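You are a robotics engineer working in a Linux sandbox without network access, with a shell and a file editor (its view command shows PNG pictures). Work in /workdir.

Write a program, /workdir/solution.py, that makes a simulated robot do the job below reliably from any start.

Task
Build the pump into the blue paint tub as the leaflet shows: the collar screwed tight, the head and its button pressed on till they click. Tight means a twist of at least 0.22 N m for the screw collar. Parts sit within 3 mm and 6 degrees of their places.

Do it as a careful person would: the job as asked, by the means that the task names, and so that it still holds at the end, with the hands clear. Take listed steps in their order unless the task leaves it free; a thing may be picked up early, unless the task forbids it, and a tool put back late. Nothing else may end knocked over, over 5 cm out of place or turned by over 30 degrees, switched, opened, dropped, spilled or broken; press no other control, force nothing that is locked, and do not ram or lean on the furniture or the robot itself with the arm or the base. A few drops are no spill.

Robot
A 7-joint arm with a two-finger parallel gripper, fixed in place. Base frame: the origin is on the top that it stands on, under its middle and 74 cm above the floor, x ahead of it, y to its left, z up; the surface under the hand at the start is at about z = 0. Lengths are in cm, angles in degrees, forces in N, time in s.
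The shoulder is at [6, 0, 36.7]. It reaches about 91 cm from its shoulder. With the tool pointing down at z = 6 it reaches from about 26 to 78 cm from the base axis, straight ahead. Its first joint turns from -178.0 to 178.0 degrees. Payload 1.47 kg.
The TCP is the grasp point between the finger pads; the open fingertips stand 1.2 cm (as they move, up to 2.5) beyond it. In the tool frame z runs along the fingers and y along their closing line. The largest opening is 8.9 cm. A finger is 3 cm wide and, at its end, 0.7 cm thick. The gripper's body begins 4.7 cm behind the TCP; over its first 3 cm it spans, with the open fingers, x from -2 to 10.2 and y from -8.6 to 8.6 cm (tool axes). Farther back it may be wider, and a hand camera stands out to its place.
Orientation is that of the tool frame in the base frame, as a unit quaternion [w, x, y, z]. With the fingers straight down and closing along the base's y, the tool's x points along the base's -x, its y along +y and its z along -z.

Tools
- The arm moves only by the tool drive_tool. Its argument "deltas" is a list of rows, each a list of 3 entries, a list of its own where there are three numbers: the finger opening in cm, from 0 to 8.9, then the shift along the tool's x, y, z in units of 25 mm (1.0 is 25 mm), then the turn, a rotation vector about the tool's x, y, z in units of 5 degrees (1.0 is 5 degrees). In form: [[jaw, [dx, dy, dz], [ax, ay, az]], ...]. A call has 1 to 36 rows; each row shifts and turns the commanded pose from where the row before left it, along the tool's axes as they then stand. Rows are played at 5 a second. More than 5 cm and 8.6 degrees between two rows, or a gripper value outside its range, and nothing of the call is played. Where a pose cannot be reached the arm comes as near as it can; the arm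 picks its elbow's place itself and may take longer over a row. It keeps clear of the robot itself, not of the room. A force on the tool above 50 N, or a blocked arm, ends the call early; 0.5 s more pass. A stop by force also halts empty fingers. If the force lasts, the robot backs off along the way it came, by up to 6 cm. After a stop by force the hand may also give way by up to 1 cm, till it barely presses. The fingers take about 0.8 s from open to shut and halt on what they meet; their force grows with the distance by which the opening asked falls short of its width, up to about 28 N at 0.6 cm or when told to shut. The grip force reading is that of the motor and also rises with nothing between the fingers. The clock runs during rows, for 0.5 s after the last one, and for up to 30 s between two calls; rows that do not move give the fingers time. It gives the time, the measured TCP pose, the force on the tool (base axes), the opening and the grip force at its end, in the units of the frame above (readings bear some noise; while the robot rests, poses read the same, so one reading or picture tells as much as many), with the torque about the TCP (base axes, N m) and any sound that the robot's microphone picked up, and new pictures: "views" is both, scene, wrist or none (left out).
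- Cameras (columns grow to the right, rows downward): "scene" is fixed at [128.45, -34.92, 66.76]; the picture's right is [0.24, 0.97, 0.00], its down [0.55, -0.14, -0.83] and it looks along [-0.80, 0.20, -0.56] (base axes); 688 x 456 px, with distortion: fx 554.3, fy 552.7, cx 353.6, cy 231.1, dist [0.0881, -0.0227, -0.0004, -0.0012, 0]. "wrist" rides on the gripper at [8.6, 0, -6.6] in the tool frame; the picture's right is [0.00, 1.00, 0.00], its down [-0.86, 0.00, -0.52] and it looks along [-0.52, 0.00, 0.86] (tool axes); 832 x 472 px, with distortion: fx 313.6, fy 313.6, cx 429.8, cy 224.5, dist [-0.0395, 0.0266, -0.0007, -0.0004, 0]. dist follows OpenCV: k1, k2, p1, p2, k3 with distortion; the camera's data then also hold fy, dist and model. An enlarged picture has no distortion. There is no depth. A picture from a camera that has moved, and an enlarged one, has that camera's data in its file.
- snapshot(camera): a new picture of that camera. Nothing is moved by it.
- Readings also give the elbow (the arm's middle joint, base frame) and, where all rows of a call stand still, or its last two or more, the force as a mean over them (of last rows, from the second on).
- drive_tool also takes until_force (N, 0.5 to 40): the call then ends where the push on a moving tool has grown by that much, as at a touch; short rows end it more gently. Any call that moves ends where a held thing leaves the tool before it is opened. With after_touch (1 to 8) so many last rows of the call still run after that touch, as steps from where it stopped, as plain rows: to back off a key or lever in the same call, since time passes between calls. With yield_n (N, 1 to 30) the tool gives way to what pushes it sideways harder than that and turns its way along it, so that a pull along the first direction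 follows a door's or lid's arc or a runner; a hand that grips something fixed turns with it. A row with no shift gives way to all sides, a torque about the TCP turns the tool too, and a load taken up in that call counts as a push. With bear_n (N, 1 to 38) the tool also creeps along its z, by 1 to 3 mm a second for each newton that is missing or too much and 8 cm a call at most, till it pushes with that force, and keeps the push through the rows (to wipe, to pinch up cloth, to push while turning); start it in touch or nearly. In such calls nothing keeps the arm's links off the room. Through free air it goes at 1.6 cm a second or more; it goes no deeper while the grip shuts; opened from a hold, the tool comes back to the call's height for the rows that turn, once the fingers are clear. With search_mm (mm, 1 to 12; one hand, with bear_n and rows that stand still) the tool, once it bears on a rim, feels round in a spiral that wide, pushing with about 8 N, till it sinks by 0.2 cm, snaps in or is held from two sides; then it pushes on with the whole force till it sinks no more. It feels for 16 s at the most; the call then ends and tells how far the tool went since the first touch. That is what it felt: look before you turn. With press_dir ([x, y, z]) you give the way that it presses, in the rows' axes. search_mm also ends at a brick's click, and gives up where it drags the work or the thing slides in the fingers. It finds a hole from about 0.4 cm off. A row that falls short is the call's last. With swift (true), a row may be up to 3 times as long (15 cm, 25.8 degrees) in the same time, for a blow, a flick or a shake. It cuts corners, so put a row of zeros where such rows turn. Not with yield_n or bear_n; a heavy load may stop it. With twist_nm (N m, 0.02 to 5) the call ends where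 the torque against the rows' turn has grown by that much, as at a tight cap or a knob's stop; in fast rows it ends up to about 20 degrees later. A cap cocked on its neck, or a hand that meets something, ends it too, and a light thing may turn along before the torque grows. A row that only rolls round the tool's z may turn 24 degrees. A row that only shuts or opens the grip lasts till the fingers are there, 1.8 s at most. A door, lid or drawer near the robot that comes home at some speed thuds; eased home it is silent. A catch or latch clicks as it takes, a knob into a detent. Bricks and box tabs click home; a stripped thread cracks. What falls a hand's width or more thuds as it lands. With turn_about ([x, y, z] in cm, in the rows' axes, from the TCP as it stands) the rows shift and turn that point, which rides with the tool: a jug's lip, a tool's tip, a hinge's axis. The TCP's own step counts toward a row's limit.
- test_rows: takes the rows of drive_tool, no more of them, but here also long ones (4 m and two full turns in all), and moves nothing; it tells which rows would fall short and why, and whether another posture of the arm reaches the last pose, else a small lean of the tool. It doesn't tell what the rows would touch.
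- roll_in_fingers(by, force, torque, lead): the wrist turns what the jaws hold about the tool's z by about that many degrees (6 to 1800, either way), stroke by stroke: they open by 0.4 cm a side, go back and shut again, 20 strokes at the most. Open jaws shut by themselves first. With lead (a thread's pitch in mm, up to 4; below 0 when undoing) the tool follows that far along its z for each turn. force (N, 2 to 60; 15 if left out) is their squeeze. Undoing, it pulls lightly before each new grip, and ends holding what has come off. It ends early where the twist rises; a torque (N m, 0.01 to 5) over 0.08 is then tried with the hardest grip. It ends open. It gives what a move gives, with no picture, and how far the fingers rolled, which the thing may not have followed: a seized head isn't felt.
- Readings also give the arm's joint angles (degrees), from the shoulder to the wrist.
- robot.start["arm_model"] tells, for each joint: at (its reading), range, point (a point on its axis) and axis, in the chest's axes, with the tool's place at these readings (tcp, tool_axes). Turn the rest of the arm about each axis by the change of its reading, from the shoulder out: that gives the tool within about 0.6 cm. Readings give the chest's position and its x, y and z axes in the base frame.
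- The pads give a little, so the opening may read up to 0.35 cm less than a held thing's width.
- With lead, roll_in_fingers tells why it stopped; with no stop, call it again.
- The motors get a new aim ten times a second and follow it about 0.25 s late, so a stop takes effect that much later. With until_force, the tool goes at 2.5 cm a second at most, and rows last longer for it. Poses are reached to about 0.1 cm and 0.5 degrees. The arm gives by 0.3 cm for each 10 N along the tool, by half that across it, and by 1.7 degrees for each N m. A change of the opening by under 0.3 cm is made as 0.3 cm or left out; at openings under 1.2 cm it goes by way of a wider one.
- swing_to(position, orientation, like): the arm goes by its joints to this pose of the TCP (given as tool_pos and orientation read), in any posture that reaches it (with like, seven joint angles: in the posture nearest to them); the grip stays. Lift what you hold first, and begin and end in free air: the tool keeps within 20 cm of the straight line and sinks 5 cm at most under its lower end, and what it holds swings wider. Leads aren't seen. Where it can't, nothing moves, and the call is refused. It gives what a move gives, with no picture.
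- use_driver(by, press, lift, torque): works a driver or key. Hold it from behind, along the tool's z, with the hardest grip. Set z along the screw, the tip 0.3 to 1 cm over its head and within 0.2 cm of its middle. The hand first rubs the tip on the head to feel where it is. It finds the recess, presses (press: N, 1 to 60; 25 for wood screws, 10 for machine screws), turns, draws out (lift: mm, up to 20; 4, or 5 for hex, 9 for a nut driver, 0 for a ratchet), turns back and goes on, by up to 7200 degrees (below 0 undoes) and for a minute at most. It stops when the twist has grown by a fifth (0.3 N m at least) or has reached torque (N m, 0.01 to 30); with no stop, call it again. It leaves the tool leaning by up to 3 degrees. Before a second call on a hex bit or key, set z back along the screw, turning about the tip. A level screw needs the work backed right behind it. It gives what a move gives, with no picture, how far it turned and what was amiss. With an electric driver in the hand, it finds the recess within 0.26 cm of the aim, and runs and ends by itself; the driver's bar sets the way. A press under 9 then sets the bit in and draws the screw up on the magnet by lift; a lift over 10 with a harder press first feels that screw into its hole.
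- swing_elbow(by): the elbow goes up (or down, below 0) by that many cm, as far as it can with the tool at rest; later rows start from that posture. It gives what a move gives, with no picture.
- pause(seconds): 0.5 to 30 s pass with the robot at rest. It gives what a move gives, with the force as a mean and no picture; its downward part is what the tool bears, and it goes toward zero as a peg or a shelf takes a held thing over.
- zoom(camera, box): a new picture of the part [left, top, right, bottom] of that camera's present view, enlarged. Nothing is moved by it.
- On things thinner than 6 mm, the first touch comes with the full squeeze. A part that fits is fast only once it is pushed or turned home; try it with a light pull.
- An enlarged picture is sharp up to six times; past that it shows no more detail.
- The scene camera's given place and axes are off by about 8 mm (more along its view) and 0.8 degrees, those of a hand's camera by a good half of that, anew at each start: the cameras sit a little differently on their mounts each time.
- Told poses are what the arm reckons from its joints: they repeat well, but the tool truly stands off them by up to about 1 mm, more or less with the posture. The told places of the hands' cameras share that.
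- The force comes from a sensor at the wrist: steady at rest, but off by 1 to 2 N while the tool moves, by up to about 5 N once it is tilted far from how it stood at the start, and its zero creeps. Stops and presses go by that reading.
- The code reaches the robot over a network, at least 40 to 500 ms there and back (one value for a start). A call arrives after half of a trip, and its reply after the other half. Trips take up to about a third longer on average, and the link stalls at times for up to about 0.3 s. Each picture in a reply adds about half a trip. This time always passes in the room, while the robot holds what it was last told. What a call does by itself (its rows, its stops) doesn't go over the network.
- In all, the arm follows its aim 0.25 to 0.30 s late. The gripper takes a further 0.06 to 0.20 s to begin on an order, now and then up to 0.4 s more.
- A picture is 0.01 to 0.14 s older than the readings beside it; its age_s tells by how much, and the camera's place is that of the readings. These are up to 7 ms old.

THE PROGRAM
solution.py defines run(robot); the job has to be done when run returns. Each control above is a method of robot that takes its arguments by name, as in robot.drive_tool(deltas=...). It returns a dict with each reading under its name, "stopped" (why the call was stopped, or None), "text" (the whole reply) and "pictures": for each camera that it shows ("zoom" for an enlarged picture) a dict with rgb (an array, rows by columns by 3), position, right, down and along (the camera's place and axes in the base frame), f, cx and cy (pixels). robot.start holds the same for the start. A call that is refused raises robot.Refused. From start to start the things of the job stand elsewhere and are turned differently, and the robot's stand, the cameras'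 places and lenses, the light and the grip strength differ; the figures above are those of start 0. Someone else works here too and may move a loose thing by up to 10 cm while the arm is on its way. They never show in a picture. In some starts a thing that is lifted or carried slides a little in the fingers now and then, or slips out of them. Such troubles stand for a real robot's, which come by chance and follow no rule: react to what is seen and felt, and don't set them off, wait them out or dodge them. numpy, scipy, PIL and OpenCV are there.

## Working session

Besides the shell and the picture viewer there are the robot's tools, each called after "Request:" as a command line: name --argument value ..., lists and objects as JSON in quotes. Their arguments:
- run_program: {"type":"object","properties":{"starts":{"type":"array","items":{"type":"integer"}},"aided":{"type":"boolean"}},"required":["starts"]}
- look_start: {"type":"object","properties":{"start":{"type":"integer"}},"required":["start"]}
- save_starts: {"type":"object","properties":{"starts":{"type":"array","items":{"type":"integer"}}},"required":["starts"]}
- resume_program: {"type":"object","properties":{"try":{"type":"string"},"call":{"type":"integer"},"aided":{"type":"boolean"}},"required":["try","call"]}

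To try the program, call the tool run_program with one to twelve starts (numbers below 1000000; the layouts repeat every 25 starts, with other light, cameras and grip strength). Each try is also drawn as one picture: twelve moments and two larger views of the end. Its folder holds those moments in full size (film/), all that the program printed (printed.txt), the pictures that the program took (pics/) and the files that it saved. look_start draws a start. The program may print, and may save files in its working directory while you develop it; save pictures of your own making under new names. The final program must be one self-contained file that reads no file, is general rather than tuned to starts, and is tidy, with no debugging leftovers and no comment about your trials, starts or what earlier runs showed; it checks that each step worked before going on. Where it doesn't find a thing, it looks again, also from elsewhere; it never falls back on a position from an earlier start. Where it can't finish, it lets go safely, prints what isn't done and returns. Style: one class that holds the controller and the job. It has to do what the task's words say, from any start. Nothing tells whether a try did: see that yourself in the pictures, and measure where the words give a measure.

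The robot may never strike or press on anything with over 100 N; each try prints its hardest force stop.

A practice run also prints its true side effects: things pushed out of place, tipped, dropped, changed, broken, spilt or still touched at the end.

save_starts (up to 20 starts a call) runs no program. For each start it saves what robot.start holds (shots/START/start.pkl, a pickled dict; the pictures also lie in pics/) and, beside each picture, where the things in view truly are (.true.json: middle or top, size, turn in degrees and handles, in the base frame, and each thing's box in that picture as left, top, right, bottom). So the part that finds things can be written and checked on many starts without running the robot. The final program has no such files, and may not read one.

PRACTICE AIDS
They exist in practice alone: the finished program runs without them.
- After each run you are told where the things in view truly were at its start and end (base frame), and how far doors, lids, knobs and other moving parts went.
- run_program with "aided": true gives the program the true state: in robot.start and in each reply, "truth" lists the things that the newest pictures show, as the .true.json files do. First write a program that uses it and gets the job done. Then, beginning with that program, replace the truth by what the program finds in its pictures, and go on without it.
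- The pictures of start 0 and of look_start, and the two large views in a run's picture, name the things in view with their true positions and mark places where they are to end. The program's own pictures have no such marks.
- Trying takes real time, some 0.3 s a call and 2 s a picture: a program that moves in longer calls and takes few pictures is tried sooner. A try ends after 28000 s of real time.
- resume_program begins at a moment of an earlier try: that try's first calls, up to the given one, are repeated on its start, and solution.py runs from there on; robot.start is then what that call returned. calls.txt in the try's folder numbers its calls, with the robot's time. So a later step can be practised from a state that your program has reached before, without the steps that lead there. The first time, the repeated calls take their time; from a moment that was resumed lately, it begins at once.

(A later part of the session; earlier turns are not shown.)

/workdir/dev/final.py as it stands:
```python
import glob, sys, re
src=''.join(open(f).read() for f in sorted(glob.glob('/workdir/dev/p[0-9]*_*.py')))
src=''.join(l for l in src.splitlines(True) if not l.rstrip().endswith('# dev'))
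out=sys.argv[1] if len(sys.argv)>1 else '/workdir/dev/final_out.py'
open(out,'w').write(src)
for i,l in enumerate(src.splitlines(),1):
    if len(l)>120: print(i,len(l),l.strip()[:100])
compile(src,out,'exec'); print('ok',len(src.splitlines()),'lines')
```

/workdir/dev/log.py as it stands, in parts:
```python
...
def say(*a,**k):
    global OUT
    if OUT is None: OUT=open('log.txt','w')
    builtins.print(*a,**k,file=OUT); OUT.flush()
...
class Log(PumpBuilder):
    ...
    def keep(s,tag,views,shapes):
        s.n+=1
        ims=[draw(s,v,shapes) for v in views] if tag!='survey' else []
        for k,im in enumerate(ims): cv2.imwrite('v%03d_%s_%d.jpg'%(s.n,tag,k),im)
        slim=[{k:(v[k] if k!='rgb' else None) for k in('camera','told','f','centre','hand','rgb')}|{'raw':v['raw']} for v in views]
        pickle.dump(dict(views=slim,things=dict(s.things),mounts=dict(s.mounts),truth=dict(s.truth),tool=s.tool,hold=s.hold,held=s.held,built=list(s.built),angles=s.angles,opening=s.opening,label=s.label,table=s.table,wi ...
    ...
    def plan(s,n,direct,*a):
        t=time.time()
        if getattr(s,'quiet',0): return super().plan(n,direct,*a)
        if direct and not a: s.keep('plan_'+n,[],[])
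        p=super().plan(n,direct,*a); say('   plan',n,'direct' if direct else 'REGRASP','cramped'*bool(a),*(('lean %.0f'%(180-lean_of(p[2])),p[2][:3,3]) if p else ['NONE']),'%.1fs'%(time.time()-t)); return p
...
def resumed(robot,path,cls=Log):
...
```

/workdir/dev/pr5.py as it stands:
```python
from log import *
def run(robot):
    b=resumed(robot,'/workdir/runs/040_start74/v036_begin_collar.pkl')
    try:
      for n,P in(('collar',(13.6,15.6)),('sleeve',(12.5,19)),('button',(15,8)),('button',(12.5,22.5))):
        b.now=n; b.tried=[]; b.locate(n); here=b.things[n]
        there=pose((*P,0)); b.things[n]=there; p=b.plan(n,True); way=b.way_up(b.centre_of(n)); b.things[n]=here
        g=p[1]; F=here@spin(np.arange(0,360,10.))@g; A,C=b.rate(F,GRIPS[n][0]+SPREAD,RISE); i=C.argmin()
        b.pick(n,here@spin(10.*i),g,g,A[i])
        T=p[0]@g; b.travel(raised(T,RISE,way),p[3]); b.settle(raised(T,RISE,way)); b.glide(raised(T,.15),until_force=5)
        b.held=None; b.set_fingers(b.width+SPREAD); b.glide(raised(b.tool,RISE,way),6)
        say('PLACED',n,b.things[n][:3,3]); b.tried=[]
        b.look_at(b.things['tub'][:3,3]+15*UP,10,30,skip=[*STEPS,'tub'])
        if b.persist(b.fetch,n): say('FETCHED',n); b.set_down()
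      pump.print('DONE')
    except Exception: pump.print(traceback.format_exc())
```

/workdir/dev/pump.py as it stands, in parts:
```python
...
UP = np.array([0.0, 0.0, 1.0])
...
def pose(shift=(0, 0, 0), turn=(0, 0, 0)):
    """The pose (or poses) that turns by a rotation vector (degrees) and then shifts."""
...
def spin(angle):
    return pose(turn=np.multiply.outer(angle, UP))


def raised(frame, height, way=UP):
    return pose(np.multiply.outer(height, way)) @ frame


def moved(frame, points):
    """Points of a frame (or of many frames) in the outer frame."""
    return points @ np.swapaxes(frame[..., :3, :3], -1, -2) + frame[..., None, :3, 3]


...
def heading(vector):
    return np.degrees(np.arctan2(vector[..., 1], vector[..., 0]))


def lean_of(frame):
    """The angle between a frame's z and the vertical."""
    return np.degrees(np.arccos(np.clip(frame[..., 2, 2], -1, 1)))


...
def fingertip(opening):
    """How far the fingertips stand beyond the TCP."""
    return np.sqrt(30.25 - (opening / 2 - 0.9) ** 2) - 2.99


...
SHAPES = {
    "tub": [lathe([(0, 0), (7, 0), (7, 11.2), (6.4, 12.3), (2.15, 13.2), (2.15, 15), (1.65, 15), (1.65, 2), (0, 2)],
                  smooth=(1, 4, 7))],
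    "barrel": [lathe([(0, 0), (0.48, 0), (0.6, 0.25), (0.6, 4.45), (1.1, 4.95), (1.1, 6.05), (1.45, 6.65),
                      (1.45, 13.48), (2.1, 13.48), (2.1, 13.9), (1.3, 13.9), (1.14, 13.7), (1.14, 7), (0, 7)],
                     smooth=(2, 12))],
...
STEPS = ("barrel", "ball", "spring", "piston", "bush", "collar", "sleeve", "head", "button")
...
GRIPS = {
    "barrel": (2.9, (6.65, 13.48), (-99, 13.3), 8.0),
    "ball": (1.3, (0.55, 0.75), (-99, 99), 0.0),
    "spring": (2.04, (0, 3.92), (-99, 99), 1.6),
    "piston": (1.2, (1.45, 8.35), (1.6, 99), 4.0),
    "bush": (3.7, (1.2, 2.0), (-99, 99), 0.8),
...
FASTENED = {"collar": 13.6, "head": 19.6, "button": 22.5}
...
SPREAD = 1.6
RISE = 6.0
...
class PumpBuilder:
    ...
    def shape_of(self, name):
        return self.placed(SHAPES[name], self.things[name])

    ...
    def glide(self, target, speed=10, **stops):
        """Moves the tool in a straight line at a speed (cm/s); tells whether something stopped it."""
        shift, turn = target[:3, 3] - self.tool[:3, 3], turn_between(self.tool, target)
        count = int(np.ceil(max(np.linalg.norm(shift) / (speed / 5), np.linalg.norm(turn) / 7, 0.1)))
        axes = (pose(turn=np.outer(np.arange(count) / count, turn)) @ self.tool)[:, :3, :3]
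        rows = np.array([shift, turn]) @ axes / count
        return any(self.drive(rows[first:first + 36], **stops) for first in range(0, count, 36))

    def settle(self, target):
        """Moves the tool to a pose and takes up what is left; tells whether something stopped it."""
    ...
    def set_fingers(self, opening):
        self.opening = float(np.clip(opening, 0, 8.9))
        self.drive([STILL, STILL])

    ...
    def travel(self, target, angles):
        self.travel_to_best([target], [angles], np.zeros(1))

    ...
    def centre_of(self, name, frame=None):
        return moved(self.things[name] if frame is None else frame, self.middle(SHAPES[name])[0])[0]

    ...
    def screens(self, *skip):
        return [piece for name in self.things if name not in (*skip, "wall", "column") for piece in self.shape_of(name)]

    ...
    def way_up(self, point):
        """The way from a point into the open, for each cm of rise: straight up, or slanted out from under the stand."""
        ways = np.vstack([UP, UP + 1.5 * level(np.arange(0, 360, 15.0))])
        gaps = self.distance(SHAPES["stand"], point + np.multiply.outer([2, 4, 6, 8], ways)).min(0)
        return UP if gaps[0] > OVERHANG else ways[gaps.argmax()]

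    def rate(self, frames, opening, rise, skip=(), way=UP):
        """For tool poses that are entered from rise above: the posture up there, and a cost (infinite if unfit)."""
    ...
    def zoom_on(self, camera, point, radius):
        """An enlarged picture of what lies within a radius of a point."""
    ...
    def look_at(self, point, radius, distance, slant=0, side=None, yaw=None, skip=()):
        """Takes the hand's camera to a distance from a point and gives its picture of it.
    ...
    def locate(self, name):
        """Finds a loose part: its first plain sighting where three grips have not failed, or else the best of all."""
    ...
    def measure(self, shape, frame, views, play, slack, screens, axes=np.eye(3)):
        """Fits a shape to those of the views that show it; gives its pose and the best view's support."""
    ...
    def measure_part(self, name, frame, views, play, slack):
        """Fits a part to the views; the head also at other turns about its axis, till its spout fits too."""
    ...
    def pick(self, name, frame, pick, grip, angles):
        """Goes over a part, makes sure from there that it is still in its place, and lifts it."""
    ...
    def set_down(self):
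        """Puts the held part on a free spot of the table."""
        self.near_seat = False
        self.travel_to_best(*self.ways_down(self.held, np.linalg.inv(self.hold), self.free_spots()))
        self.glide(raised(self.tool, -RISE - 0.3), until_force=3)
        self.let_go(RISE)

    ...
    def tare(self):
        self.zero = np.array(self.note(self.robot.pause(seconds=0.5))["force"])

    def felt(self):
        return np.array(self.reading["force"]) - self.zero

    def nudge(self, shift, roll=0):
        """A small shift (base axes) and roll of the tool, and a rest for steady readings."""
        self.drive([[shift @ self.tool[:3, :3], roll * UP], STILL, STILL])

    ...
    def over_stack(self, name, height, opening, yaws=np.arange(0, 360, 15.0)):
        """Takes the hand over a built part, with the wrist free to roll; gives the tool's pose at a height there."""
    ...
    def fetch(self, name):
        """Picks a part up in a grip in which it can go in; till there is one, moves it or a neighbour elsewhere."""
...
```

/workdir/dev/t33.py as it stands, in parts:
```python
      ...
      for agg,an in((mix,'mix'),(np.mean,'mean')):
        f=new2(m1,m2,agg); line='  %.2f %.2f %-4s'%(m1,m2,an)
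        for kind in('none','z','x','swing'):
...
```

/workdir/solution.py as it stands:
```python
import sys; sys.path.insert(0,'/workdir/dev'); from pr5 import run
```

```bash
cd /workdir; grep -v MOVED runs/042_start74/log.txt | cut -c1-200
```

```text
[7|533|12|v1] locate collar 1.44 ['0.85@0', '0.55@180', '0.27@91'] [18.81 16.45 -0.08] err [ 0.11  0.05 -0.08] lean 0/0
   plan collar direct  lean 50 [ 0.52 -0.    3.38] 0.3s
[12|543|20|v3] pick collar sup 0.96 d 0.16 err [-0.02  0.14 -0.08] lean 0/0 tool lean 50
PLACED collar [13.57 15.58  0.11]
[36|588|60|v4] locate collar 0.87 ['0.89@0', '0.62@180', '0.34@89'] [13.52 15.75 -0.09] err [ 0.02  0.05 -0.09] lean 0/0
   plan collar direct  lean 50 [ 0.52 -0.    3.38] 0.4s
[40|598|68|v6] pick collar sup 0.86 d 0.07 err [-0.05  0.05 -0.1 ] lean 0/0 tool lean 50
[47|612|77|v7] !! setback: the collar is not between the fingers as it should be
[62|640|102|v7] locate collar 0.52 ['0.37@86', '0.32@94', '0.28@180'] [26.27 54.93  3.1 ] err [16.65 40.75  1.69] lean 86/0
[87|689|145|v8] locate collar 0.49 ['0.14@89'] [ -3.16 -17.52   2.6 ] err [-10.02 -32.     1.12] lean 89/0
[130|768|212|v9] !! setback: the collar was not found
[143|794|234|v9] locate collar 0.60 ['0.04@83'] [ 27.7  -42.62   2.58] err [ 18.52 -56.32   1.27] lean 83/0
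   REFUSED swing_to it found no way there; nothing moved [-98. -28.   1. 116.   1.  92. -34.] [-97. -72.  -3. 124.   8. 115. -35.] [ 7. -9. 56.]
[209|921|346|v10] !! setback: the collar was not found
[222|948|370|v10] locate collar 0.60 ['0.04@82'] [ 27.47 -42.34   2.57] err [ 18.31 -56.03   1.28] lean 82/0
[227|959|379|v11] locate collar 0.46 ['0.04@86'] [22.54 50.69  2.84] err [15.74 35.73  1.44] lean 86/0
[251|1002|420|v12] locate collar 0.60 ['0.21@90'] [ 9.65 13.25  2.61] err [ 2.56 -0.76  1.12] lean 90/0
   REFUSED swing_to it found no way there; nothing moved [-98. -28.   1. 116.   1.  92. -34.] [-97. -72.  -3. 124.   8. 115. -35.] [ 7. -9. 56.]
[299|1094|502|v13] !! setback: the collar was not found
[312|1121|525|v13] locate collar 0.70 ['0.03@84'] [ 27.81 -42.55   2.59] err [ 18.58 -56.28   1.24] lean 84/0
[317|1131|532|v14] locate collar 0.45 ['0.04@86'] [22.67 50.89  2.66] err [15.86 35.93  1.26] lean 86/0
[341|1174|573|v15] locate collar 0.59 ['0.17@89'] [11.57 15.25  2.95] err [ 2.32 -0.81  1.49] lean 89/0
[346|1185|582|v16] locate collar 0.54 ['0.06@91'] [ 27.34 -39.92   2.82] err [ 20.31 -54.02   1.3 ] lean 91/0
[391|1266|656|v17] !! setback: the collar was not found
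[404|1294|679|v17] locate collar 0.60 ['0.04@87'] [ 27.72 -42.72   2.6 ] err [ 18.42 -56.5    1.17] lean 87/0
   REFUSED swing_to it found no way there; nothing moved [-99. -28.   2. 116.   1.  92. -34.] [-97. -72.  -3. 124.   8. 115. -35.] [ 7. -9. 56.]
[470|1421|785|v18] !! setback: the collar was not found
[483|1447|809|v18] locate collar 0.66 ['0.03@83'] [ 27.72 -42.68   2.58] err [ 18.54 -56.38   1.27] lean 83/0
[488|1458|817|v19] locate collar 0.49 ['0.05@86'] [22.66 50.93  2.63] err [15.85 35.97  1.23] lean 86/0
[512|1503|858|v20] locate collar 0.62 ['0.46@92', '0.38@83', '0.25@89'] [ 9.68 16.48  2.91] err [2.42 0.5  1.36] lean 92/0
   REFUSED swing_to it found no way there; nothing moved [-98. -28.   1. 116.   1.  92. -35.] [-97. -72.  -3. 124.   8. 115. -35.] [ 7. -9. 56.]
   plan collar direct  NONE 0.1s
   plan collar REGRASP  NONE 0.1s
   plan collar direct cramped NONE 0.2s
   plan collar REGRASP cramped NONE 0.3s
   SHOVE collar None 9s
[560|1600|951|v23] !! setback: the collar can't be gripped where it lies
[567|1626|969|v23] locate sleeve 1.25 ['0.96@0', '0.31@87', '0.32@93'] [ 59.38 -40.99  -0.1 ] err [ 0.18  0.01 -0.1 ] lean 0/0
   plan sleeve direct  NONE 0.3s
[567|1626|969|v25] !! Traceback (most recent call last):
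  File "/workdir/dev/pr5.py", line 8, in run
    g=p[1]; F=here@spin(np.arange(0,360,10.))@g; A,C=b.rate(F,GRIPS[n][0]+SPREAD,RISE); i=C.argmin()
      ~^^^
TypeError: 'NoneType' object is not subscriptable
```

```bash
cd /workdir; cat > dev/pr6.py <<'EOF'
from log import *
class Tr(Log):
    on=False
    def drive(s,rows,**k):
        try: return super().drive(rows,**k)
        finally:
            if s.on:
                r=s.reading; say('  >',len(rows),k,r['tool_pos'],'lean %.1f'%(180-lean_of(s.tool)),r['force'],r['gripper_width'],(r['stopped'] or '')[:150],s.angles.round())
                v=s.zoom_on('wrist',s.centre_of(s.now),9); s.keep('t',[v],[]); say('      truth',s.truth[s.now]['centre'])
def run(robot):
    b=resumed(robot,'/workdir/runs/040_start74/v036_begin_collar.pkl',Tr)
    try:
      for n,P in(('collar',(13.6,15.6)),):
        b.now=n; b.tried=[]; b.locate(n); here=b.things[n]
        there=pose((*P,0)); b.things[n]=there; p=b.plan(n,True); way=b.way_up(b.centre_of(n)); b.things[n]=here
        g=p[1]; F=here@spin(np.arange(0,360,10.))@g; A,C=b.rate(F,GRIPS[n][0]+SPREAD,RISE); i=C.argmin()
        b.pick(n,here@spin(10.*i),g,g,A[i])
        T=p[0]@g; b.travel(raised(T,RISE,way),p[3]); b.settle(raised(T,RISE,way)); b.glide(raised(T,.15),until_force=5)
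        b.held=None; b.set_fingers(b.width+SPREAD); b.glide(raised(b.tool,RISE,way),6)
        say('PLACED',n,b.things[n][:3,3]); b.tried=[]
        b.look_at(b.things['tub'][:3,3]+15*UP,10,30,skip=[*STEPS,'tub'])
        b.on=True; b.fetch(n); say('FETCHED',n); b.on=False; b.set_down()
      pump.print('DONE')
    except Exception: pump.print(traceback.format_exc())
EOF
echo "import sys; sys.path.insert(0,'/workdir/dev'); from pr6 import run" > solution.py
```

```text
(no output)
```

Request:
resume_program --try "040_start74" --call 297 --aided true

```text
start 74: the program ran to its end; ended at 621 s after 60 calls; force stops 0; side effects: none; picture: runs/043_start74/film.png
truly, at the start (base frame, cm): blue paint tub middle [42.4, -14.0, 7.5], turned 64.0 degrees; pump barrel middle [29.8, 6.0, 1.8], turned -76.0 degrees; valve ball middle [65.8, -7.4, 0.7], turned 105.0 degrees; pump spring middle [52.2, -23.7, 2.0], turned 129.0 degrees; pump piston middle [58.5, -19.4, 4.3], turned -3.0 degrees; guide bush middle [65.2, -17.6, 1.4], turned -91.0 degrees; lock sleeve middle [59.2, -41.0, 1.3], turned 101.0 degrees; screw collar middle [18.7, 16.4, 1.5], turned -166.0 degrees; pump head middle [76.3, -16.9, 5.6], turned 57.0 degrees; blue button middle [51.9, -2.8, 0.9], turned 4.0 degrees; well rack middle [38.2, 5.7, 2.4], turned -45.0 degrees; peg rack middle [69.2, -21.8, 2.7], turned -33.0 degrees; leaflet middle [72.0, 9.2, 13.3], turned -45.0 degrees
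truly, at the end (base frame, cm): blue paint tub middle [42.4, -14.0, 7.5], turned 64.0 degrees; pump barrel middle [42.4, -13.9, 8.5], turned 7.0 degrees; pump piston middle [42.4, -13.9, 16.8], turned -49.0 degrees; guide bush middle [42.4, -13.9, 15.2], turned 61.0 degrees; lock sleeve middle [59.2, -41.0, 1.3], turned 101.0 degrees; screw collar middle [8.6, 14.7, 1.5], turned -169.0 degrees; pump head middle [76.3, -16.9, 5.6], turned 57.0 degrees; blue button middle [51.9, -2.8, 0.9], turned 4.0 degrees; well rack middle [38.2, 5.7, 2.4], turned -45.0 degrees
[60|620|93|v17] Traceback (most recent call last):
  File "/workdir/dev/pr6.py", line 22, in run
    b.on=True; b.fetch(n); say('FETCHED',n); b.on=False; b.set_down()
               ~~~~~~~^^^
  File "/workdir/dev/pump.py", line 1812, in fetch
    self.pick(name, *grip)
    ~~~~~~~~~^^^^^^^^^^^^^
  File "/workdir/dev/pump.py", line 1518, in pick
    raise Setback(f"the {name} is not between the fingers as it should be")
pump.Setback: the collar is not between the fingers as it should be
```

```bash
cd /workdir; grep -v MOVED runs/043_start74/log.txt | cut -c1-300
```

```text
[7|533|12|v1] locate collar 1.44 ['0.83@0', '0.57@180', '0.27@91'] [18.82 16.44 -0.09] err [ 0.12  0.04 -0.09] lean 0/0
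   plan collar direct  lean 50 [ 0.52 -0.    3.38] 0.4s
[12|544|22|v3] pick collar sup 0.94 d 0.15 err [-0.01  0.12 -0.1 ] lean 0/0 tool lean 50
PLACED collar [13.69 15.52  0.15]
[36|589|63|v4] locate collar 1.14 ['0.86@0', '0.85@0', '0.64@180'] [13.77 15.59 -0.06] err [-0.03  0.09 -0.06] lean 0/0
   plan collar direct  lean 40 [0.18 0.   3.47] 0.5s
  > 2 {} [14.25, 18.05, 16.66] lean 19.9 [0.1, 0.0, -0.7] 6.92  [ 67. -20.   2. 165.  -4.  55.  -8.]
      truth [13.8, 15.5, 1.5]
[42|598|71|v7] pick collar sup 0.81 d 0.17 err [ 0.04 -0.06 -0.11] lean 0/0 tool lean 40
  > 1 {} [23.0, 15.5, 9.33] lean 39.6 [-0.7, 0.5, -0.8] 6.92  [ 27.  16.   1. 147.  20.  56.  10.]
      truth [13.8, 15.5, 1.5]
  > 1 {} [23.08, 15.42, 9.33] lean 40.4 [-0.4, 0.3, -1.0] 6.92  [ 26.  16.   1. 146.  21.  56.  10.]
      truth [13.8, 15.5, 1.5]
  > 1 {} [22.95, 15.41, 9.43] lean 40.0 [-0.6, 0.3, -1.1] 6.92  [ 26.  16.   1. 147.  21.  56.  10.]
      truth [13.8, 15.5, 1.5]
  > 5 {'until_force': 6} [16.19, 15.39, 4.85] lean 40.1 [-0.4, 0.3, -0.9] 6.92  [ 28.  21.   7. 156.  30.  42.   6.]
      truth [8.6, 14.6, 1.5]
  > 1 {} [16.34, 15.45, 4.85] lean 40.1 [-0.3, 0.3, -0.9] 6.92  [ 28.  21.   7. 156.  30.  42.   6.]
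      truth [8.6, 14.6, 1.5]
  > 1 {} [16.26, 15.51, 4.85] lean 40.1 [-0.3, 0.5, -1.1] 6.92  [ 28.  21.   7. 156.  31.  42.   6.]
      truth [8.6, 14.6, 1.5]
  > 1 {} [16.21, 15.39, 4.83] lean 39.3 [-0.1, 0.4, -0.8] 6.92  [ 28.  20.   7. 157.  31.  41.   6.]
      truth [8.6, 14.6, 1.5]
  > 2 {'until_force': 5} [13.97, 15.41, 3.45] lean 40.5 [-0.4, 0.2, -1.0] 6.92  [ 29.  24.  10. 158.  34.  37.   4.]
      truth [8.6, 14.6, 1.5]
  > 2 {} [14.0, 15.42, 3.46] lean 40.4 [-0.5, 0.7, -0.9] 0.0  [ 29.  24.  10. 158.  34.  37.   4.]
      truth [8.6, 14.7, 1.5]
[60|620|93|v17] !! Traceback (most recent call last):
  File "/workdir/dev/pr6.py", line 22, in run
    b.on=True; b.fetch(n); say('FETCHED',n); b.on=False; b.set_down()
               ~~~~~~~^^^
  File "/workdir/dev/pump.py", line 1812, in fetch
    self.pick(name, *grip)
    ~~~~~~~~~^^^^^^^^^^^^^
  File "/workdir/dev/pump.py", line 1518, in pick
    raise Setback(f"the {name} is not between the fingers as it should be")
pump.Setback: the collar is not between the fingers as it should be
```

```bash
cd /workdir; sed -i "s/for n,P in(('collar',(13.6,15.6)),('sleeve',(12.5,19)),('button',(15,8)),('button',(12.5,22.5))):/for n,P in(('collar',(18.8,16.4)),('sleeve',(13,18)),('button',(15,8)),('button',(12.5,22.5)),('button',(14,-10))):/" dev/pr5.py; sed -i "s/        g=p\[1\]; F=/        if not p: say('NOPLAN',n); continue\n        g=p[1]; F=/" dev/pr5.py; echo "import sys; sys.path.insert(0,'/workdir/dev'); from pr5 import run" > solution.py
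```

```text
(no output)
```

Request:
resume_program --try "040_start74" --call 297 --aided true

```text
start 74: the program ran to its end; ended at 1157 s after 337 calls; force stops 0; side effects: none; picture: runs/044_start74/film.png
truly, at the start (base frame, cm): blue paint tub middle [42.4, -14.0, 7.5], turned 64.0 degrees; pump barrel middle [29.8, 6.0, 1.8], turned -76.0 degrees; valve ball middle [65.8, -7.4, 0.7], turned 105.0 degrees; pump spring middle [52.2, -23.7, 2.0], turned 129.0 degrees; pump piston middle [58.5, -19.4, 4.3], turned -3.0 degrees; guide bush middle [65.2, -17.6, 1.4], turned -91.0 degrees; lock sleeve middle [59.2, -41.0, 1.3], turned 101.0 degrees; screw collar middle [18.7, 16.4, 1.5], turned -166.0 degrees; pump head middle [76.3, -16.9, 5.6], turned 57.0 degrees; blue button middle [51.9, -2.8, 0.9], turned 4.0 degrees; well rack middle [38.2, 5.7, 2.4], turned -45.0 degrees; peg rack middle [69.2, -21.8, 2.7], turned -33.0 degrees; leaflet middle [72.0, 9.2, 13.3], turned -45.0 degrees
truly, at the end (base frame, cm): blue paint tub middle [42.4, -14.0, 7.5], turned 64.0 degrees; pump barrel middle [42.4, -13.9, 8.5], turned 7.0 degrees; pump piston middle [42.4, -13.9, 16.8], turned -49.0 degrees; guide bush middle [42.4, -13.9, 15.2], turned 61.0 degrees; lock sleeve middle [47.9, -40.9, 1.3], turned 104.0 degrees; screw collar middle [35.5, 33.9, 1.5], turned 75.0 degrees; pump head middle [76.3, -16.9, 5.6], turned 57.0 degrees; blue button middle [35.4, -36.0, 0.9], turned -173.0 degrees; peg rack middle [69.2, -21.8, 2.7], turned -33.0 degrees; well rack middle [38.2, 5.7, 2.4], turned -45.0 degrees
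[40|590|67|v7] setback: the collar is no longer where it was
[328|1157|591|v34] DONE
```

```bash
cd /workdir; grep -v MOVED runs/044_start74/log.txt | cut -c1-170
```

```text
[7|533|13|v1] locate collar 1.44 ['0.83@0', '0.57@180', '0.27@91'] [18.82 16.44 -0.09] err [ 0.12  0.04 -0.09] lean 0/0
   plan collar direct  lean 20 [-0.37 -0.1   3.43] 0.5s
[11|540|20|v3] pick collar sup 0.92 d 0.08 err [ 0.11 -0.04 -0.11] lean 0/0 tool lean 20
PLACED collar [18.71 16.46  0.04]
[36|583|60|v4] locate collar 1.44 ['0.76@0', '0.52@180', '0.27@90'] [18.76 16.4  -0.08] err [ 0.06  0.   -0.08] lean 0/0
   plan collar direct  lean 20 [-0.37 -0.1   3.43] 0.5s
[40|590|67|v6] pick collar sup 0.17 d 0.11 err [ 5.16  0.85 -0.08] lean 0/0 tool lean 20
[40|590|67|v7] !! setback: the collar is no longer where it was
[47|609|83|v7] locate collar 0.75 ['0.73@0', '0.55@180', '0.41@89'] [13.58 15.62  0.  ] err [0.08 0.02 0.  ] lean 0/0
   plan collar direct  lean 50 [ 0.52 -0.    3.38] 0.4s
[51|619|91|v9] pick collar sup 0.87 d 0.11 err [-0.02 -0.01  0.01] lean 0/0 tool lean 50
FETCHED collar
[78|674|141|v10] locate sleeve 1.21 ['0.96@0', '0.35@87', '0.36@93'] [ 59.37 -41.    -0.08] err [ 0.17 -0.   -0.08] lean 0/0
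   plan sleeve direct  lean 50 [ 0.75 -0.    3.27] 0.4s
[83|684|148|v12] pick sleeve sup 0.84 d 0.18 err [ 0.17 -0.19 -0.1 ] lean 0/0 tool lean 50
PLACED sleeve [12.93 17.88  0.2 ]
[113|740|209|v13] locate sleeve 1.26 ['0.93@0', '0.44@89', '0.44@91'] [13.23 17.75 -0.03] err [ 0.03  0.05 -0.03] lean 0/0
   plan sleeve direct  lean 50 [ 0.75 -0.    3.27] 0.4s
[117|747|215|v15] pick sleeve sup 0.92 d 0.05 err [-0.    0.07 -0.06] lean 0/0 tool lean 50
FETCHED sleeve
   REFUSED swing_to it found no way there; nothing moved [-14.   5.   7. 139.  17.  34. -82.] [-42.   6.  -0. 140.  17. -17.   1.] [ 46. -42.  32.]
   REFUSED swing_to it found no way there; nothing moved [-27.   5.   3. 139.  17.   9. -40.] [-42.   6.  -0. 140.  17. -17.   1.] [ 46. -42.  32.]
[142|797|265|v16] locate button 1.35 ['0.88@0', '0.48@180', '0.41@43'] [52.03 -2.73 -0.03] err [ 0.13  0.07 -0.08] lean 0/0
   plan button direct  lean 30 [-0.06  0.    3.68] 0.2s
[146|804|271|v18] pick button sup 0.83 d 0.08 err [ 0.16  0.02 -0.13] lean 0/0 tool lean 30
PLACED button [15.03  8.03  0.18]
[175|855|317|v19] locate button 1.02 ['0.89@0', '0.50@180', '0.46@44'] [15.01  8.1  -0.01] err [ 0.01  0.   -0.06] lean 0/0
   plan button direct  lean 30 [-0.06  0.    3.68] 0.2s
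[179|865|324|v21] pick button sup 0.76 d 0.16 err [ 0.12 -0.07 -0.15] lean 0/0 tool lean 30
FETCHED button
[200|908|361|v22] locate button 1.40 ['0.91@0', '0.50@180', '0.40@42'] [25.65 28.84 -0.1 ] err [ 0.05  0.04 -0.15] lean 0/0
   plan button direct  lean 50 [0.8  0.22 3.55] 0.2s
[204|916|368|v24] pick button sup 0.83 d 0.26 err [-0.08 -0.18 -0.15] lean 0/0 tool lean 50
   REFUSED swing_to it found no way there; nothing moved [ 78.  31.  -0. 125. -38.  67. 161.] [  32.   19.    8.  128.   16.   80. -167.] [23. 23. 16.]
   REFUSED swing_to it found no way there; nothing moved [ 78.  31.  -0. 125. -38.  67. 161.] [ 55.  25.   4. 127. -11.  74.  -3.] [24. 22. 12.]
   REFUSED swing_to it found no way there; nothing moved [ 53.  25.   5. 127. -11.  74.  -2.] [  32.   19.    8.  128.   16.   80. -167.] [23. 23. 16.]
PLACED button [12.5  22.47  0.16]
[236|978|428|v25] locate button 1.29 ['0.95@0', '0.49@180', '0.44@40'] [12.55 22.46  0.  ] err [ 0.05 -0.04 -0.05] lean 0/0
   plan button direct  lean 50 [0.8  0.22 3.55] 0.2s
[240|984|434|v27] pick button sup 0.88 d 0.07 err [-0.02 -0.03 -0.03] lean 0/0 tool lean 50
FETCHED button
   REFUSED swing_to it found no way there; nothing moved [ -6.   6.   4. 141.  15.  32. -81.] [-42.   4.  -0. 152.  15. -27.   5.] [ 41. -38.  27.]
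   REFUSED swing_to it found no way there; nothing moved [-22.   5.   1. 146.  18.   2. -40.] [-42.   4.  -0. 152.  15. -27.   5.] [ 41. -38.  27.]
   REFUSED swing_to it found no way there; nothing moved [-22.   5.   1. 146.  18.   2. -40.] [ -69.   45.   -0.   98.   38.   77. -151.] [ 35. -37.  10.]
   REFUSED swing_to it found no way there; nothing moved [-22.   5.   1. 146.  18.   2. -40.] [-45.  25.   0. 122.  28.  39. -96.] [ 43. -30.  11.]
[263|1033|482|v28] locate button 1.34 ['0.88@0', '0.54@180', '0.40@39'] [ 35.51 -36.06  -0.1 ] err [ 0.11  0.04 -0.15] lean 0/0
   plan button direct  lean 50 [0.8  0.22 3.55] 0.2s
[269|1044|490|v30] pick button sup 0.82 d 0.25 err [ 0.01 -0.19 -0.15] lean 0/0 tool lean 50
PLACED button [ 13.91 -10.09   0.14]
[303|1105|547|v31] locate button 1.17 ['0.92@0', '0.51@180', '0.31@92'] [ 14.12 -10.    -0.01] err [ 0.12 -0.   -0.06] lean 0/0
   plan button direct  lean 50 [0.8  0.22 3.55] 0.2s
[307|1112|553|v33] pick button sup 0.93 d 0.08 err [ 0.04  0.01 -0.06] lean 0/0 tool lean 50
FETCHED button
[328|1157|591|v34] !! DONE
```

```bash
cd /workdir; cat > dev/pr7.py <<'EOF'
from log import *
def run(robot):
    b=resumed(robot,'/workdir/runs/040_start49/v061_spout.pkl'); b.now='head'; b.clicked=True
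    def show(tag):
        view=b.look_at(b.centre_of('head'),7,24,skip=[*STEPS,'tub']); sc=b.zoom_on('scene',b.things['head'][:3,3],7)
        F,sh=b.measure_part('head',b.things['head'],[view],[.3,.3,.05,1,1,8],.5); b.things['head']=F
        C,sc_=b.measure(SHAPES['collar'],b.things['collar'],[view],[.3,.3,.05,0,0,0],.5,b.screens('collar'))
        T=b.truth; say(tag,{n:(np.round(np.subtract(T[n]['centre'],T['collar']['centre']),1).tolist(),T[n]['tilt']) for n in('sleeve','button')},'yaw',T['head']['yaw'],T['tub']['yaw'],'seen',moved(F,3.6*UP)[0,:2]-C[:2,3],'%.2f %.2f'%(sh,sc_),'lean %.1f'%lean_of(F)); b.keep('x',[view,sc],[b.shape_of('head')])
        return F,C
    try:
      for push in([.4,0],[0,.4],[-.4,0],[.4,0],[0,-.4]):
        F,C=show('before')
        width,(bottom,_)=GRIPS['head'][:2]
        def grip(shift):
            T=b.over_stack('head',FASTENED['head']+bottom+fingertip(width),width+SPREAD,heading(F[:3,0])+np.array([0,180]))
            b.glide(T,until_force=6); b.tare(); b.set_fingers(0); b.nudge(shift(T)); say('   felt',b.felt()); b.set_fingers(width+SPREAD); b.glide(raised(b.tool,RISE),6)
        grip(lambda T:(C[:3,3]-b.tool[:3,3])*[1,1,0]+F[:3,:3]@[*push,0])
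        F,C=show('pushed %s'%push)
        grip(lambda T:(C[:3,3]-b.tool[:3,3])*[1,1,0])
      show('end')
      pump.print('DONE')
    except Exception: pump.print(traceback.format_exc())
EOF
echo "import sys; sys.path.insert(0,'/workdir/dev'); from pr7 import run" > solution.py
```

```text
(no output)
```

Request:
resume_program --try "040_start49" --call 603 --aided true

```text
start 49: the program ran to its end; ended at 1157 s after 144 calls; force stops 0; side effects: none; picture: runs/045_start49/film.png
truly, at the start (base frame, cm): blue paint tub middle [42.4, -14.0, 7.5], turned 64.0 degrees; pump barrel middle [29.8, 6.0, 1.8], turned -76.0 degrees; valve ball middle [65.8, -7.4, 0.7], turned 105.0 degrees; pump spring middle [52.2, -23.7, 2.0], turned 129.0 degrees; pump piston middle [58.5, -19.4, 4.3], turned -3.0 degrees; guide bush middle [65.2, -17.6, 1.4], turned -91.0 degrees; lock sleeve middle [59.2, -41.0, 1.3], turned 101.0 degrees; screw collar middle [18.7, 16.4, 1.5], turned -166.0 degrees; pump head middle [76.3, -16.9, 5.6], turned 57.0 degrees; blue button middle [51.9, -2.8, 0.9], turned 4.0 degrees
truly, at the end (base frame, cm): blue paint tub middle [42.5, -14.0, 7.5], turned 59.0 degrees; pump piston middle [42.6, -14.0, 16.8], turned -77.0 degrees; guide bush middle [42.6, -14.0, 15.2], turned 54.0 degrees; lock sleeve middle [62.7, -48.4, 1.3], turned 105.0 degrees; screw collar middle [42.5, -14.0, 15.1], turned -87.0 degrees; pump head middle [45.2, -15.9, 21.4], turned 54.0 degrees; blue button middle [42.7, -13.9, 23.5], turned -74.0 degrees; well rack middle [38.2, 5.7, 2.4], turned -45.0 degrees
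[144|1156|268|v12] DONE
```

```bash
cd /workdir; grep -v MOVED runs/045_start49/log.txt | cut -c1-200
```

```text
before {'sleeve': ([20.2, -34.4, -13.8], 0), 'button': ([0.1, -0.1, 8.3], 0)} yaw 55.0 59.0 seen [ 0.06 -0.02] 0.84 0.75 lean 0.9
   felt [-2.5  2.1  2. ]
pushed [0.4, 0] {'sleeve': ([20.2, -34.4, -13.8], 0), 'button': ([0.0, 0.1, 8.3], 2)} yaw 55.0 59.0 seen [-0.01  0.06] 0.73 0.71 lean 0.4
   felt [0.1 0.8 0.2]
before {'sleeve': ([20.2, -34.4, -13.8], 0), 'button': ([0.1, 0.0, 8.3], 2)} yaw 55.0 59.0 seen [ 0.02 -0.02] 0.76 0.81 lean 0.4
   felt [-0.4 -2.6  0.2]
pushed [0, 0.4] {'sleeve': ([20.2, -34.4, -13.8], 0), 'button': ([0.0, -0.1, 8.3], 2)} yaw 53.0 59.0 seen [-0.01 -0.06] 0.82 0.78 lean 0.7
   felt [ 0.1 -0.9  0.1]
before {'sleeve': ([20.2, -34.4, -13.8], 0), 'button': ([0.0, 0.0, 8.3], 2)} yaw 53.0 59.0 seen [-0.01 -0.02] 0.85 0.81 lean 1.2
   felt [ 2.6 -2.6 -0.1]
pushed [-0.4, 0] {'sleeve': ([20.2, -34.4, -13.8], 0), 'button': ([0.2, -0.1, 8.3], 2)} yaw 53.0 59.0 seen [ 0.07 -0.08] 0.81 0.75 lean 1.3
   felt [0.8 0.2 0.5]
before {'sleeve': ([20.2, -34.4, -13.8], 0), 'button': ([0.2, -0.1, 8.3], 2)} yaw 53.0 59.0 seen [ 0.07 -0.02] 0.82 0.83 lean 1.6
   felt [-4.   2.3  4.2]
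pushed [0.4, 0] {'sleeve': ([20.2, -34.4, -13.8], 0), 'button': ([0.1, 0.0, 8.3], 0)} yaw 53.0 59.0 seen [0.01 0.01] 0.85 0.77 lean 1.1
   felt [-0.3  0.3  0.4]
before {'sleeve': ([20.2, -34.4, -13.8], 0), 'button': ([0.1, 0.0, 8.3], 1)} yaw 53.0 59.0 seen [ 0.08 -0.  ] 0.86 0.72 lean 0.8
   felt [1.1 2.8 0.9]
pushed [0, -0.4] {'sleeve': ([20.2, -34.4, -13.8], 0), 'button': ([0.2, 0.2, 8.4], 2)} yaw 54.0 59.0 seen [0.12 0.14] 0.85 0.77 lean 0.8
   felt [-0.3  0.7  0.4]
end {'sleeve': ([20.2, -34.4, -13.8], 0), 'button': ([0.2, 0.1, 8.4], 2)} yaw 54.0 59.0 seen [0.13 0.01] 0.85 0.65 lean 1.1
[144|1156|268|v12] !! DONE
```

```bash
cd /workdir; python dev/final.py && cp dev/final_out.py dev/final_v5.py; echo "import sys; sys.path.insert(0,'/workdir/dev'); from log import run" > solution.py
```

```text
ok 1878 lines
```

Request:
run_program --starts '[95,97,72,99,71,96,98,120]' --aided true

```text
start 95: the program ran to its end; ended at 1065 s after 592 calls; force stops 0; side effects: none; picture: runs/046_start95/film.png
truly, at the start (base frame, cm): blue paint tub middle [50.0, 7.3, 7.5], turned -145.0 degrees; pump barrel middle [68.2, 14.1, 1.5], turned 61.0 degrees; valve ball middle [57.8, 35.4, 0.7], turned 176.0 degrees; pump spring middle [58.7, -4.0, 2.0], turned 31.0 degrees; pump piston middle [55.7, 20.1, 4.3], turned -11.0 degrees; guide bush middle [43.2, 19.3, 1.0], turned 159.0 degrees; lock sleeve middle [31.5, -14.2, 1.3], turned -24.0 degrees; screw collar middle [49.6, 37.0, 1.5], turned 40.0 degrees; pump head middle [45.0, -15.7, 5.6], turned -43.0 degrees; blue button middle [84.8, 22.1, 0.9], turned 72.0 degrees; peg rack middle [41.4, -7.9, 2.7], turned -133.0 degrees
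truly, at the end (base frame, cm): blue paint tub middle [49.9, 7.4, 7.5], turned -150.0 degrees; lock sleeve middle [49.9, 7.3, 17.9], turned 82.0 degrees; screw collar middle [49.9, 7.4, 15.1], turned -121.0 degrees; pump head middle [48.3, 10.0, 21.3], turned -149.0 degrees; blue button middle [49.9, 7.3, 23.4], turned 176.0 degrees; peg rack middle [41.4, -7.9, 2.7], turned -133.0 degrees; leaflet middle [74.0, -7.6, 13.3], turned -135.0 degrees
[592|1064|1546|v63] DONE

start 97: the program ran to its end; ended at 972 s after 612 calls; force stops 0; side effects: none; picture: runs/046_start97/film.png
truly, at the start (base frame, cm): blue paint tub middle [43.0, 35.2, 7.5], turned 66.0 degrees; pump barrel middle [23.4, 27.9, 2.3], turned -55.0 degrees; valve ball middle [35.2, 19.3, 0.7], turned -86.0 degrees; pump spring middle [44.7, 20.0, 2.0], turned -20.0 degrees; pump piston middle [42.3, 11.0, 4.3], turned 146.0 degrees; guide bush middle [62.5, 32.3, 1.4], turned 93.0 degrees; lock sleeve middle [73.8, 31.5, 1.3], turned 99.0 degrees; screw collar middle [9.0, 42.2, 1.5], turned 82.0 degrees; pump head middle [65.1, 26.8, 5.6], turned 93.0 degrees; blue button middle [13.3, 34.5, 0.9], turned -7.0 degrees; leaflet middle [39.1, 56.8, 13.3], turned 0.0 degrees; well rack middle [23.0, 31.0, 2.4], turned 0.0 degrees; peg rack middle [62.3, 18.6, 2.7], turned 3.0 degrees
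truly, at the end (base frame, cm): blue paint tub middle [42.8, 35.2, 7.5], turned 61.0 degrees; lock sleeve middle [42.7, 35.2, 17.9], turned 15.0 degrees; screw collar middle [42.8, 35.2, 15.1], turned -81.0 degrees; pump head middle [45.4, 33.6, 21.4], turned 60.0 degrees; blue button middle [42.7, 35.2, 23.4], turned -143.0 degrees; leaflet middle [39.1, 56.8, 13.3], turned 0.0 degrees; well rack middle [23.0, 31.0, 2.4], turned 0.0 degrees; peg rack middle [62.3, 18.5, 2.7], turned 3.0 degrees
[612|972|1574|v65] DONE

start 72: the program ran to its end; ended at 825 s after 600 calls; force stops 0; side effects: none; picture: runs/046_start72/film.png
truly, at the start (base frame, cm): blue paint tub middle [42.9, 35.2, 7.5], turned 66.0 degrees; pump barrel middle [23.4, 27.9, 2.3], turned -55.0 degrees; valve ball middle [35.2, 19.3, 0.7], turned -86.0 degrees; pump spring middle [44.7, 20.1, 2.0], turned -20.0 degrees; pump piston middle [42.3, 11.0, 4.3], turned 146.0 degrees; guide bush middle [62.5, 32.3, 1.4], turned 93.0 degrees; lock sleeve middle [73.7, 31.6, 1.3], turned 99.0 degrees; screw collar middle [9.0, 42.2, 1.5], turned 82.0 degrees; pump head middle [65.1, 26.8, 5.6], turned 93.0 degrees; blue button middle [13.3, 34.5, 0.9], turned -7.0 degrees; well rack middle [23.0, 31.0, 2.4], turned 0.0 degrees; leaflet middle [39.1, 56.8, 13.3], turned 0.0 degrees
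truly, at the end (base frame, cm): blue paint tub middle [42.9, 35.2, 7.5], turned 66.0 degrees; lock sleeve middle [42.9, 35.2, 17.9], turned 12.0 degrees; screw collar middle [42.9, 35.2, 15.1], turned -75.0 degrees; pump head middle [45.8, 33.8, 21.3], turned 65.0 degrees; blue button middle [42.9, 35.2, 23.4], turned -126.0 degrees; leaflet middle [39.1, 56.8, 13.3], turned 0.0 degrees; well rack middle [23.0, 31.0, 2.4], turned 0.0 degrees; peg rack middle [62.3, 18.6, 2.7], turned 3.0 degrees
[599|824|1347|v64] DONE

start 99: the program ran to its end; ended at 932 s after 580 calls; force stops 0; side effects: none; picture: runs/046_start99/film.png
truly, at the start (base frame, cm): blue paint tub middle [42.4, -14.0, 7.5], turned 64.0 degrees; pump barrel middle [29.8, 6.0, 1.8], turned -76.0 degrees; valve ball middle [65.8, -7.4, 0.7], turned 105.0 degrees; pump spring middle [52.2, -23.7, 2.0], turned 129.0 degrees; pump piston middle [58.5, -19.4, 4.3], turned -3.0 degrees; guide bush middle [65.2, -17.6, 1.4], turned -91.0 degrees; lock sleeve middle [59.2, -41.0, 1.3], turned 101.0 degrees; screw collar middle [18.7, 16.4, 1.5], turned -166.0 degrees; pump head middle [76.3, -16.9, 5.6], turned 57.0 degrees; blue button middle [51.9, -2.8, 0.9], turned 4.0 degrees; well rack middle [38.2, 5.7, 2.4], turned -45.0 degrees; peg rack middle [69.2, -21.8, 2.7], turned -33.0 degrees
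truly, at the end (base frame, cm): blue paint tub middle [42.3, -14.1, 7.5], turned 61.0 degrees; lock sleeve middle [42.4, -14.1, 17.9], turned 88.0 degrees; screw collar middle [42.3, -14.1, 15.1], turned -56.0 degrees; pump head middle [45.2, -15.6, 21.3], turned 62.0 degrees; blue button middle [42.4, -14.1, 23.4], turned -50.0 degrees; well rack middle [38.2, 5.7, 2.4], turned -45.0 degrees
[579|931|1500|v61] DONE

start 71: the program ran to its end; ended at 799 s after 606 calls; force stops 0; side effects: none; picture: runs/046_start71/film.png
truly, at the start (base frame, cm): blue paint tub middle [42.0, 20.6, 7.5], turned -73.0 degrees; pump barrel middle [56.8, 43.9, 1.5], turned -85.0 degrees; valve ball middle [15.1, 29.1, 0.7], turned 49.0 degrees; pump spring middle [55.4, 26.5, 2.0], turned -44.0 degrees; pump piston middle [56.0, 33.2, 4.3], turned -35.0 degrees; guide bush middle [74.0, 3.9, 1.0], turned -169.0 degrees; lock sleeve middle [52.9, 38.6, 1.3], turned 76.0 degrees; screw collar middle [20.5, 48.6, 1.5], turned 55.0 degrees; pump head middle [71.7, 42.7, 5.6], turned 90.0 degrees; blue button middle [45.7, 42.3, 0.9], turned 59.0 degrees; well rack middle [28.0, 31.0, 2.4], turned 0.0 degrees
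truly, at the end (base frame, cm): blue paint tub middle [42.0, 20.7, 7.5], turned -73.0 degrees; lock sleeve middle [42.0, 20.7, 17.9], turned 44.0 degrees; screw collar middle [42.0, 20.7, 15.1], turned 169.0 degrees; pump head middle [39.1, 19.8, 21.3], turned -72.0 degrees; blue button middle [42.1, 20.8, 23.4], turned 29.0 degrees; well rack middle [28.0, 31.0, 2.4], turned 0.0 degrees
[249|314|468|v36] setback: the bush is not between the fingers as it should be
[606|799|1343|v75] DONE

start 96: the program ran to its end; ended at 827 s after 609 calls; force stops 0; side effects: none; picture: runs/046_start96/film.png
truly, at the start (base frame, cm): blue paint tub middle [42.0, 20.6, 7.5], turned -73.0 degrees; pump barrel middle [56.8, 43.9, 1.5], turned -85.0 degrees; pump spring middle [55.4, 26.5, 2.0], turned -44.0 degrees; pump piston middle [56.0, 33.2, 4.3], turned -35.0 degrees; guide bush middle [74.0, 3.9, 1.0], turned -169.0 degrees; lock sleeve middle [52.9, 38.6, 1.3], turned 76.0 degrees; screw collar middle [20.5, 48.6, 1.5], turned 55.0 degrees; pump head middle [71.7, 42.7, 5.6], turned 90.0 degrees; blue button middle [45.7, 42.3, 0.9], turned 59.0 degrees; leaflet middle [48.0, 57.7, 13.3], turned 0.0 degrees; well rack middle [28.0, 31.0, 2.4], turned 0.0 degrees
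truly, at the end (base frame, cm): blue paint tub middle [42.0, 20.8, 7.5], turned -76.0 degrees; lock sleeve middle [42.2, 20.9, 17.9], turned 5.0 degrees; screw collar middle [42.0, 20.8, 15.1], turned 119.0 degrees; pump head middle [39.1, 20.1, 21.3], turned -74.0 degrees; blue button middle [42.1, 20.9, 23.4], turned -16.0 degrees; well rack middle [28.0, 31.0, 2.4], turned 0.0 degrees
[240|321|447|v30] setback: the bush is not between the fingers as it should be
[609|827|1379|v65] DONE

start 98: the program ran to its end; ended at 1071 s after 680 calls; force stops 0; side effects: none; picture: runs/046_start98/film.png
truly, at the start (base frame, cm): blue paint tub middle [43.3, 24.7, 7.5], turned 119.0 degrees; pump barrel middle [58.2, 41.5, 1.5], turned -120.0 degrees; valve ball middle [54.4, 4.9, 0.7], turned 16.0 degrees; pump spring middle [23.6, -4.1, 2.0], turned -63.0 degrees; pump piston middle [72.7, 12.6, 4.3], turned -80.0 degrees; guide bush middle [26.0, -14.7, 1.0], turned 50.0 degrees; lock sleeve middle [29.8, 17.0, 1.3], turned -84.0 degrees; screw collar middle [80.2, 29.7, 1.5], turned -105.0 degrees; pump head middle [48.0, -14.5, 5.6], turned -45.0 degrees; blue button middle [51.8, 13.1, 0.9], turned -55.0 degrees
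truly, at the end (base frame, cm): blue paint tub middle [43.3, 24.7, 7.5], turned 116.0 degrees; lock sleeve middle [43.3, 24.8, 17.9], turned -70.0 degrees; screw collar middle [43.3, 24.7, 15.1], turned 140.0 degrees; pump head middle [46.2, 26.2, 21.4], turned 117.0 degrees; blue button middle [43.3, 24.8, 23.4], turned 35.0 degrees
[268|413|534|v30] setback: the arm was stopped on its way (the held thing left the tool; the commanded pose is now the measured one)
[301|463|593|v37] setback: the arm was stopped on its way (the held thing left the tool; the commanded pose is now the measured one)
[678|1070|1589|v74] DONE

start 120: the program ran to its end; ended at 789 s after 590 calls; force stops 0; side effects: none; picture: runs/046_start120/film.png
truly, at the start (base frame, cm): blue paint tub middle [50.0, 7.3, 7.5], turned -145.0 degrees; pump barrel middle [68.2, 14.1, 1.5], turned 61.0 degrees; valve ball middle [57.8, 35.4, 0.7], turned 176.0 degrees; pump spring middle [58.7, -4.0, 2.0], turned 31.0 degrees; pump piston middle [55.7, 20.1, 4.3], turned -11.0 degrees; guide bush middle [43.2, 19.3, 1.0], turned 159.0 degrees; lock sleeve middle [31.5, -14.2, 1.3], turned -24.0 degrees; screw collar middle [49.6, 37.0, 1.5], turned 40.0 degrees; pump head middle [45.0, -15.7, 5.6], turned -43.0 degrees; blue button middle [84.8, 22.1, 0.9], turned 72.0 degrees; peg rack middle [41.4, -7.9, 2.7], turned -133.0 degrees; leaflet middle [74.0, -7.6, 13.3], turned -135.0 degrees
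truly, at the end (base frame, cm): blue paint tub middle [49.9, 7.4, 7.5], turned -149.0 degrees; lock sleeve middle [50.0, 7.3, 17.9], turned 80.0 degrees; screw collar middle [49.9, 7.4, 15.1], turned -121.0 degrees; pump head middle [48.5, 10.1, 21.3], turned -150.0 degrees; blue button middle [50.0, 7.4, 23.4], turned -169.0 degrees; peg rack middle [41.4, -7.8, 2.7], turned -133.0 degrees; leaflet middle [74.0, -7.6, 13.3], turned -135.0 degrees
[589|789|1304|v63] DONE
```

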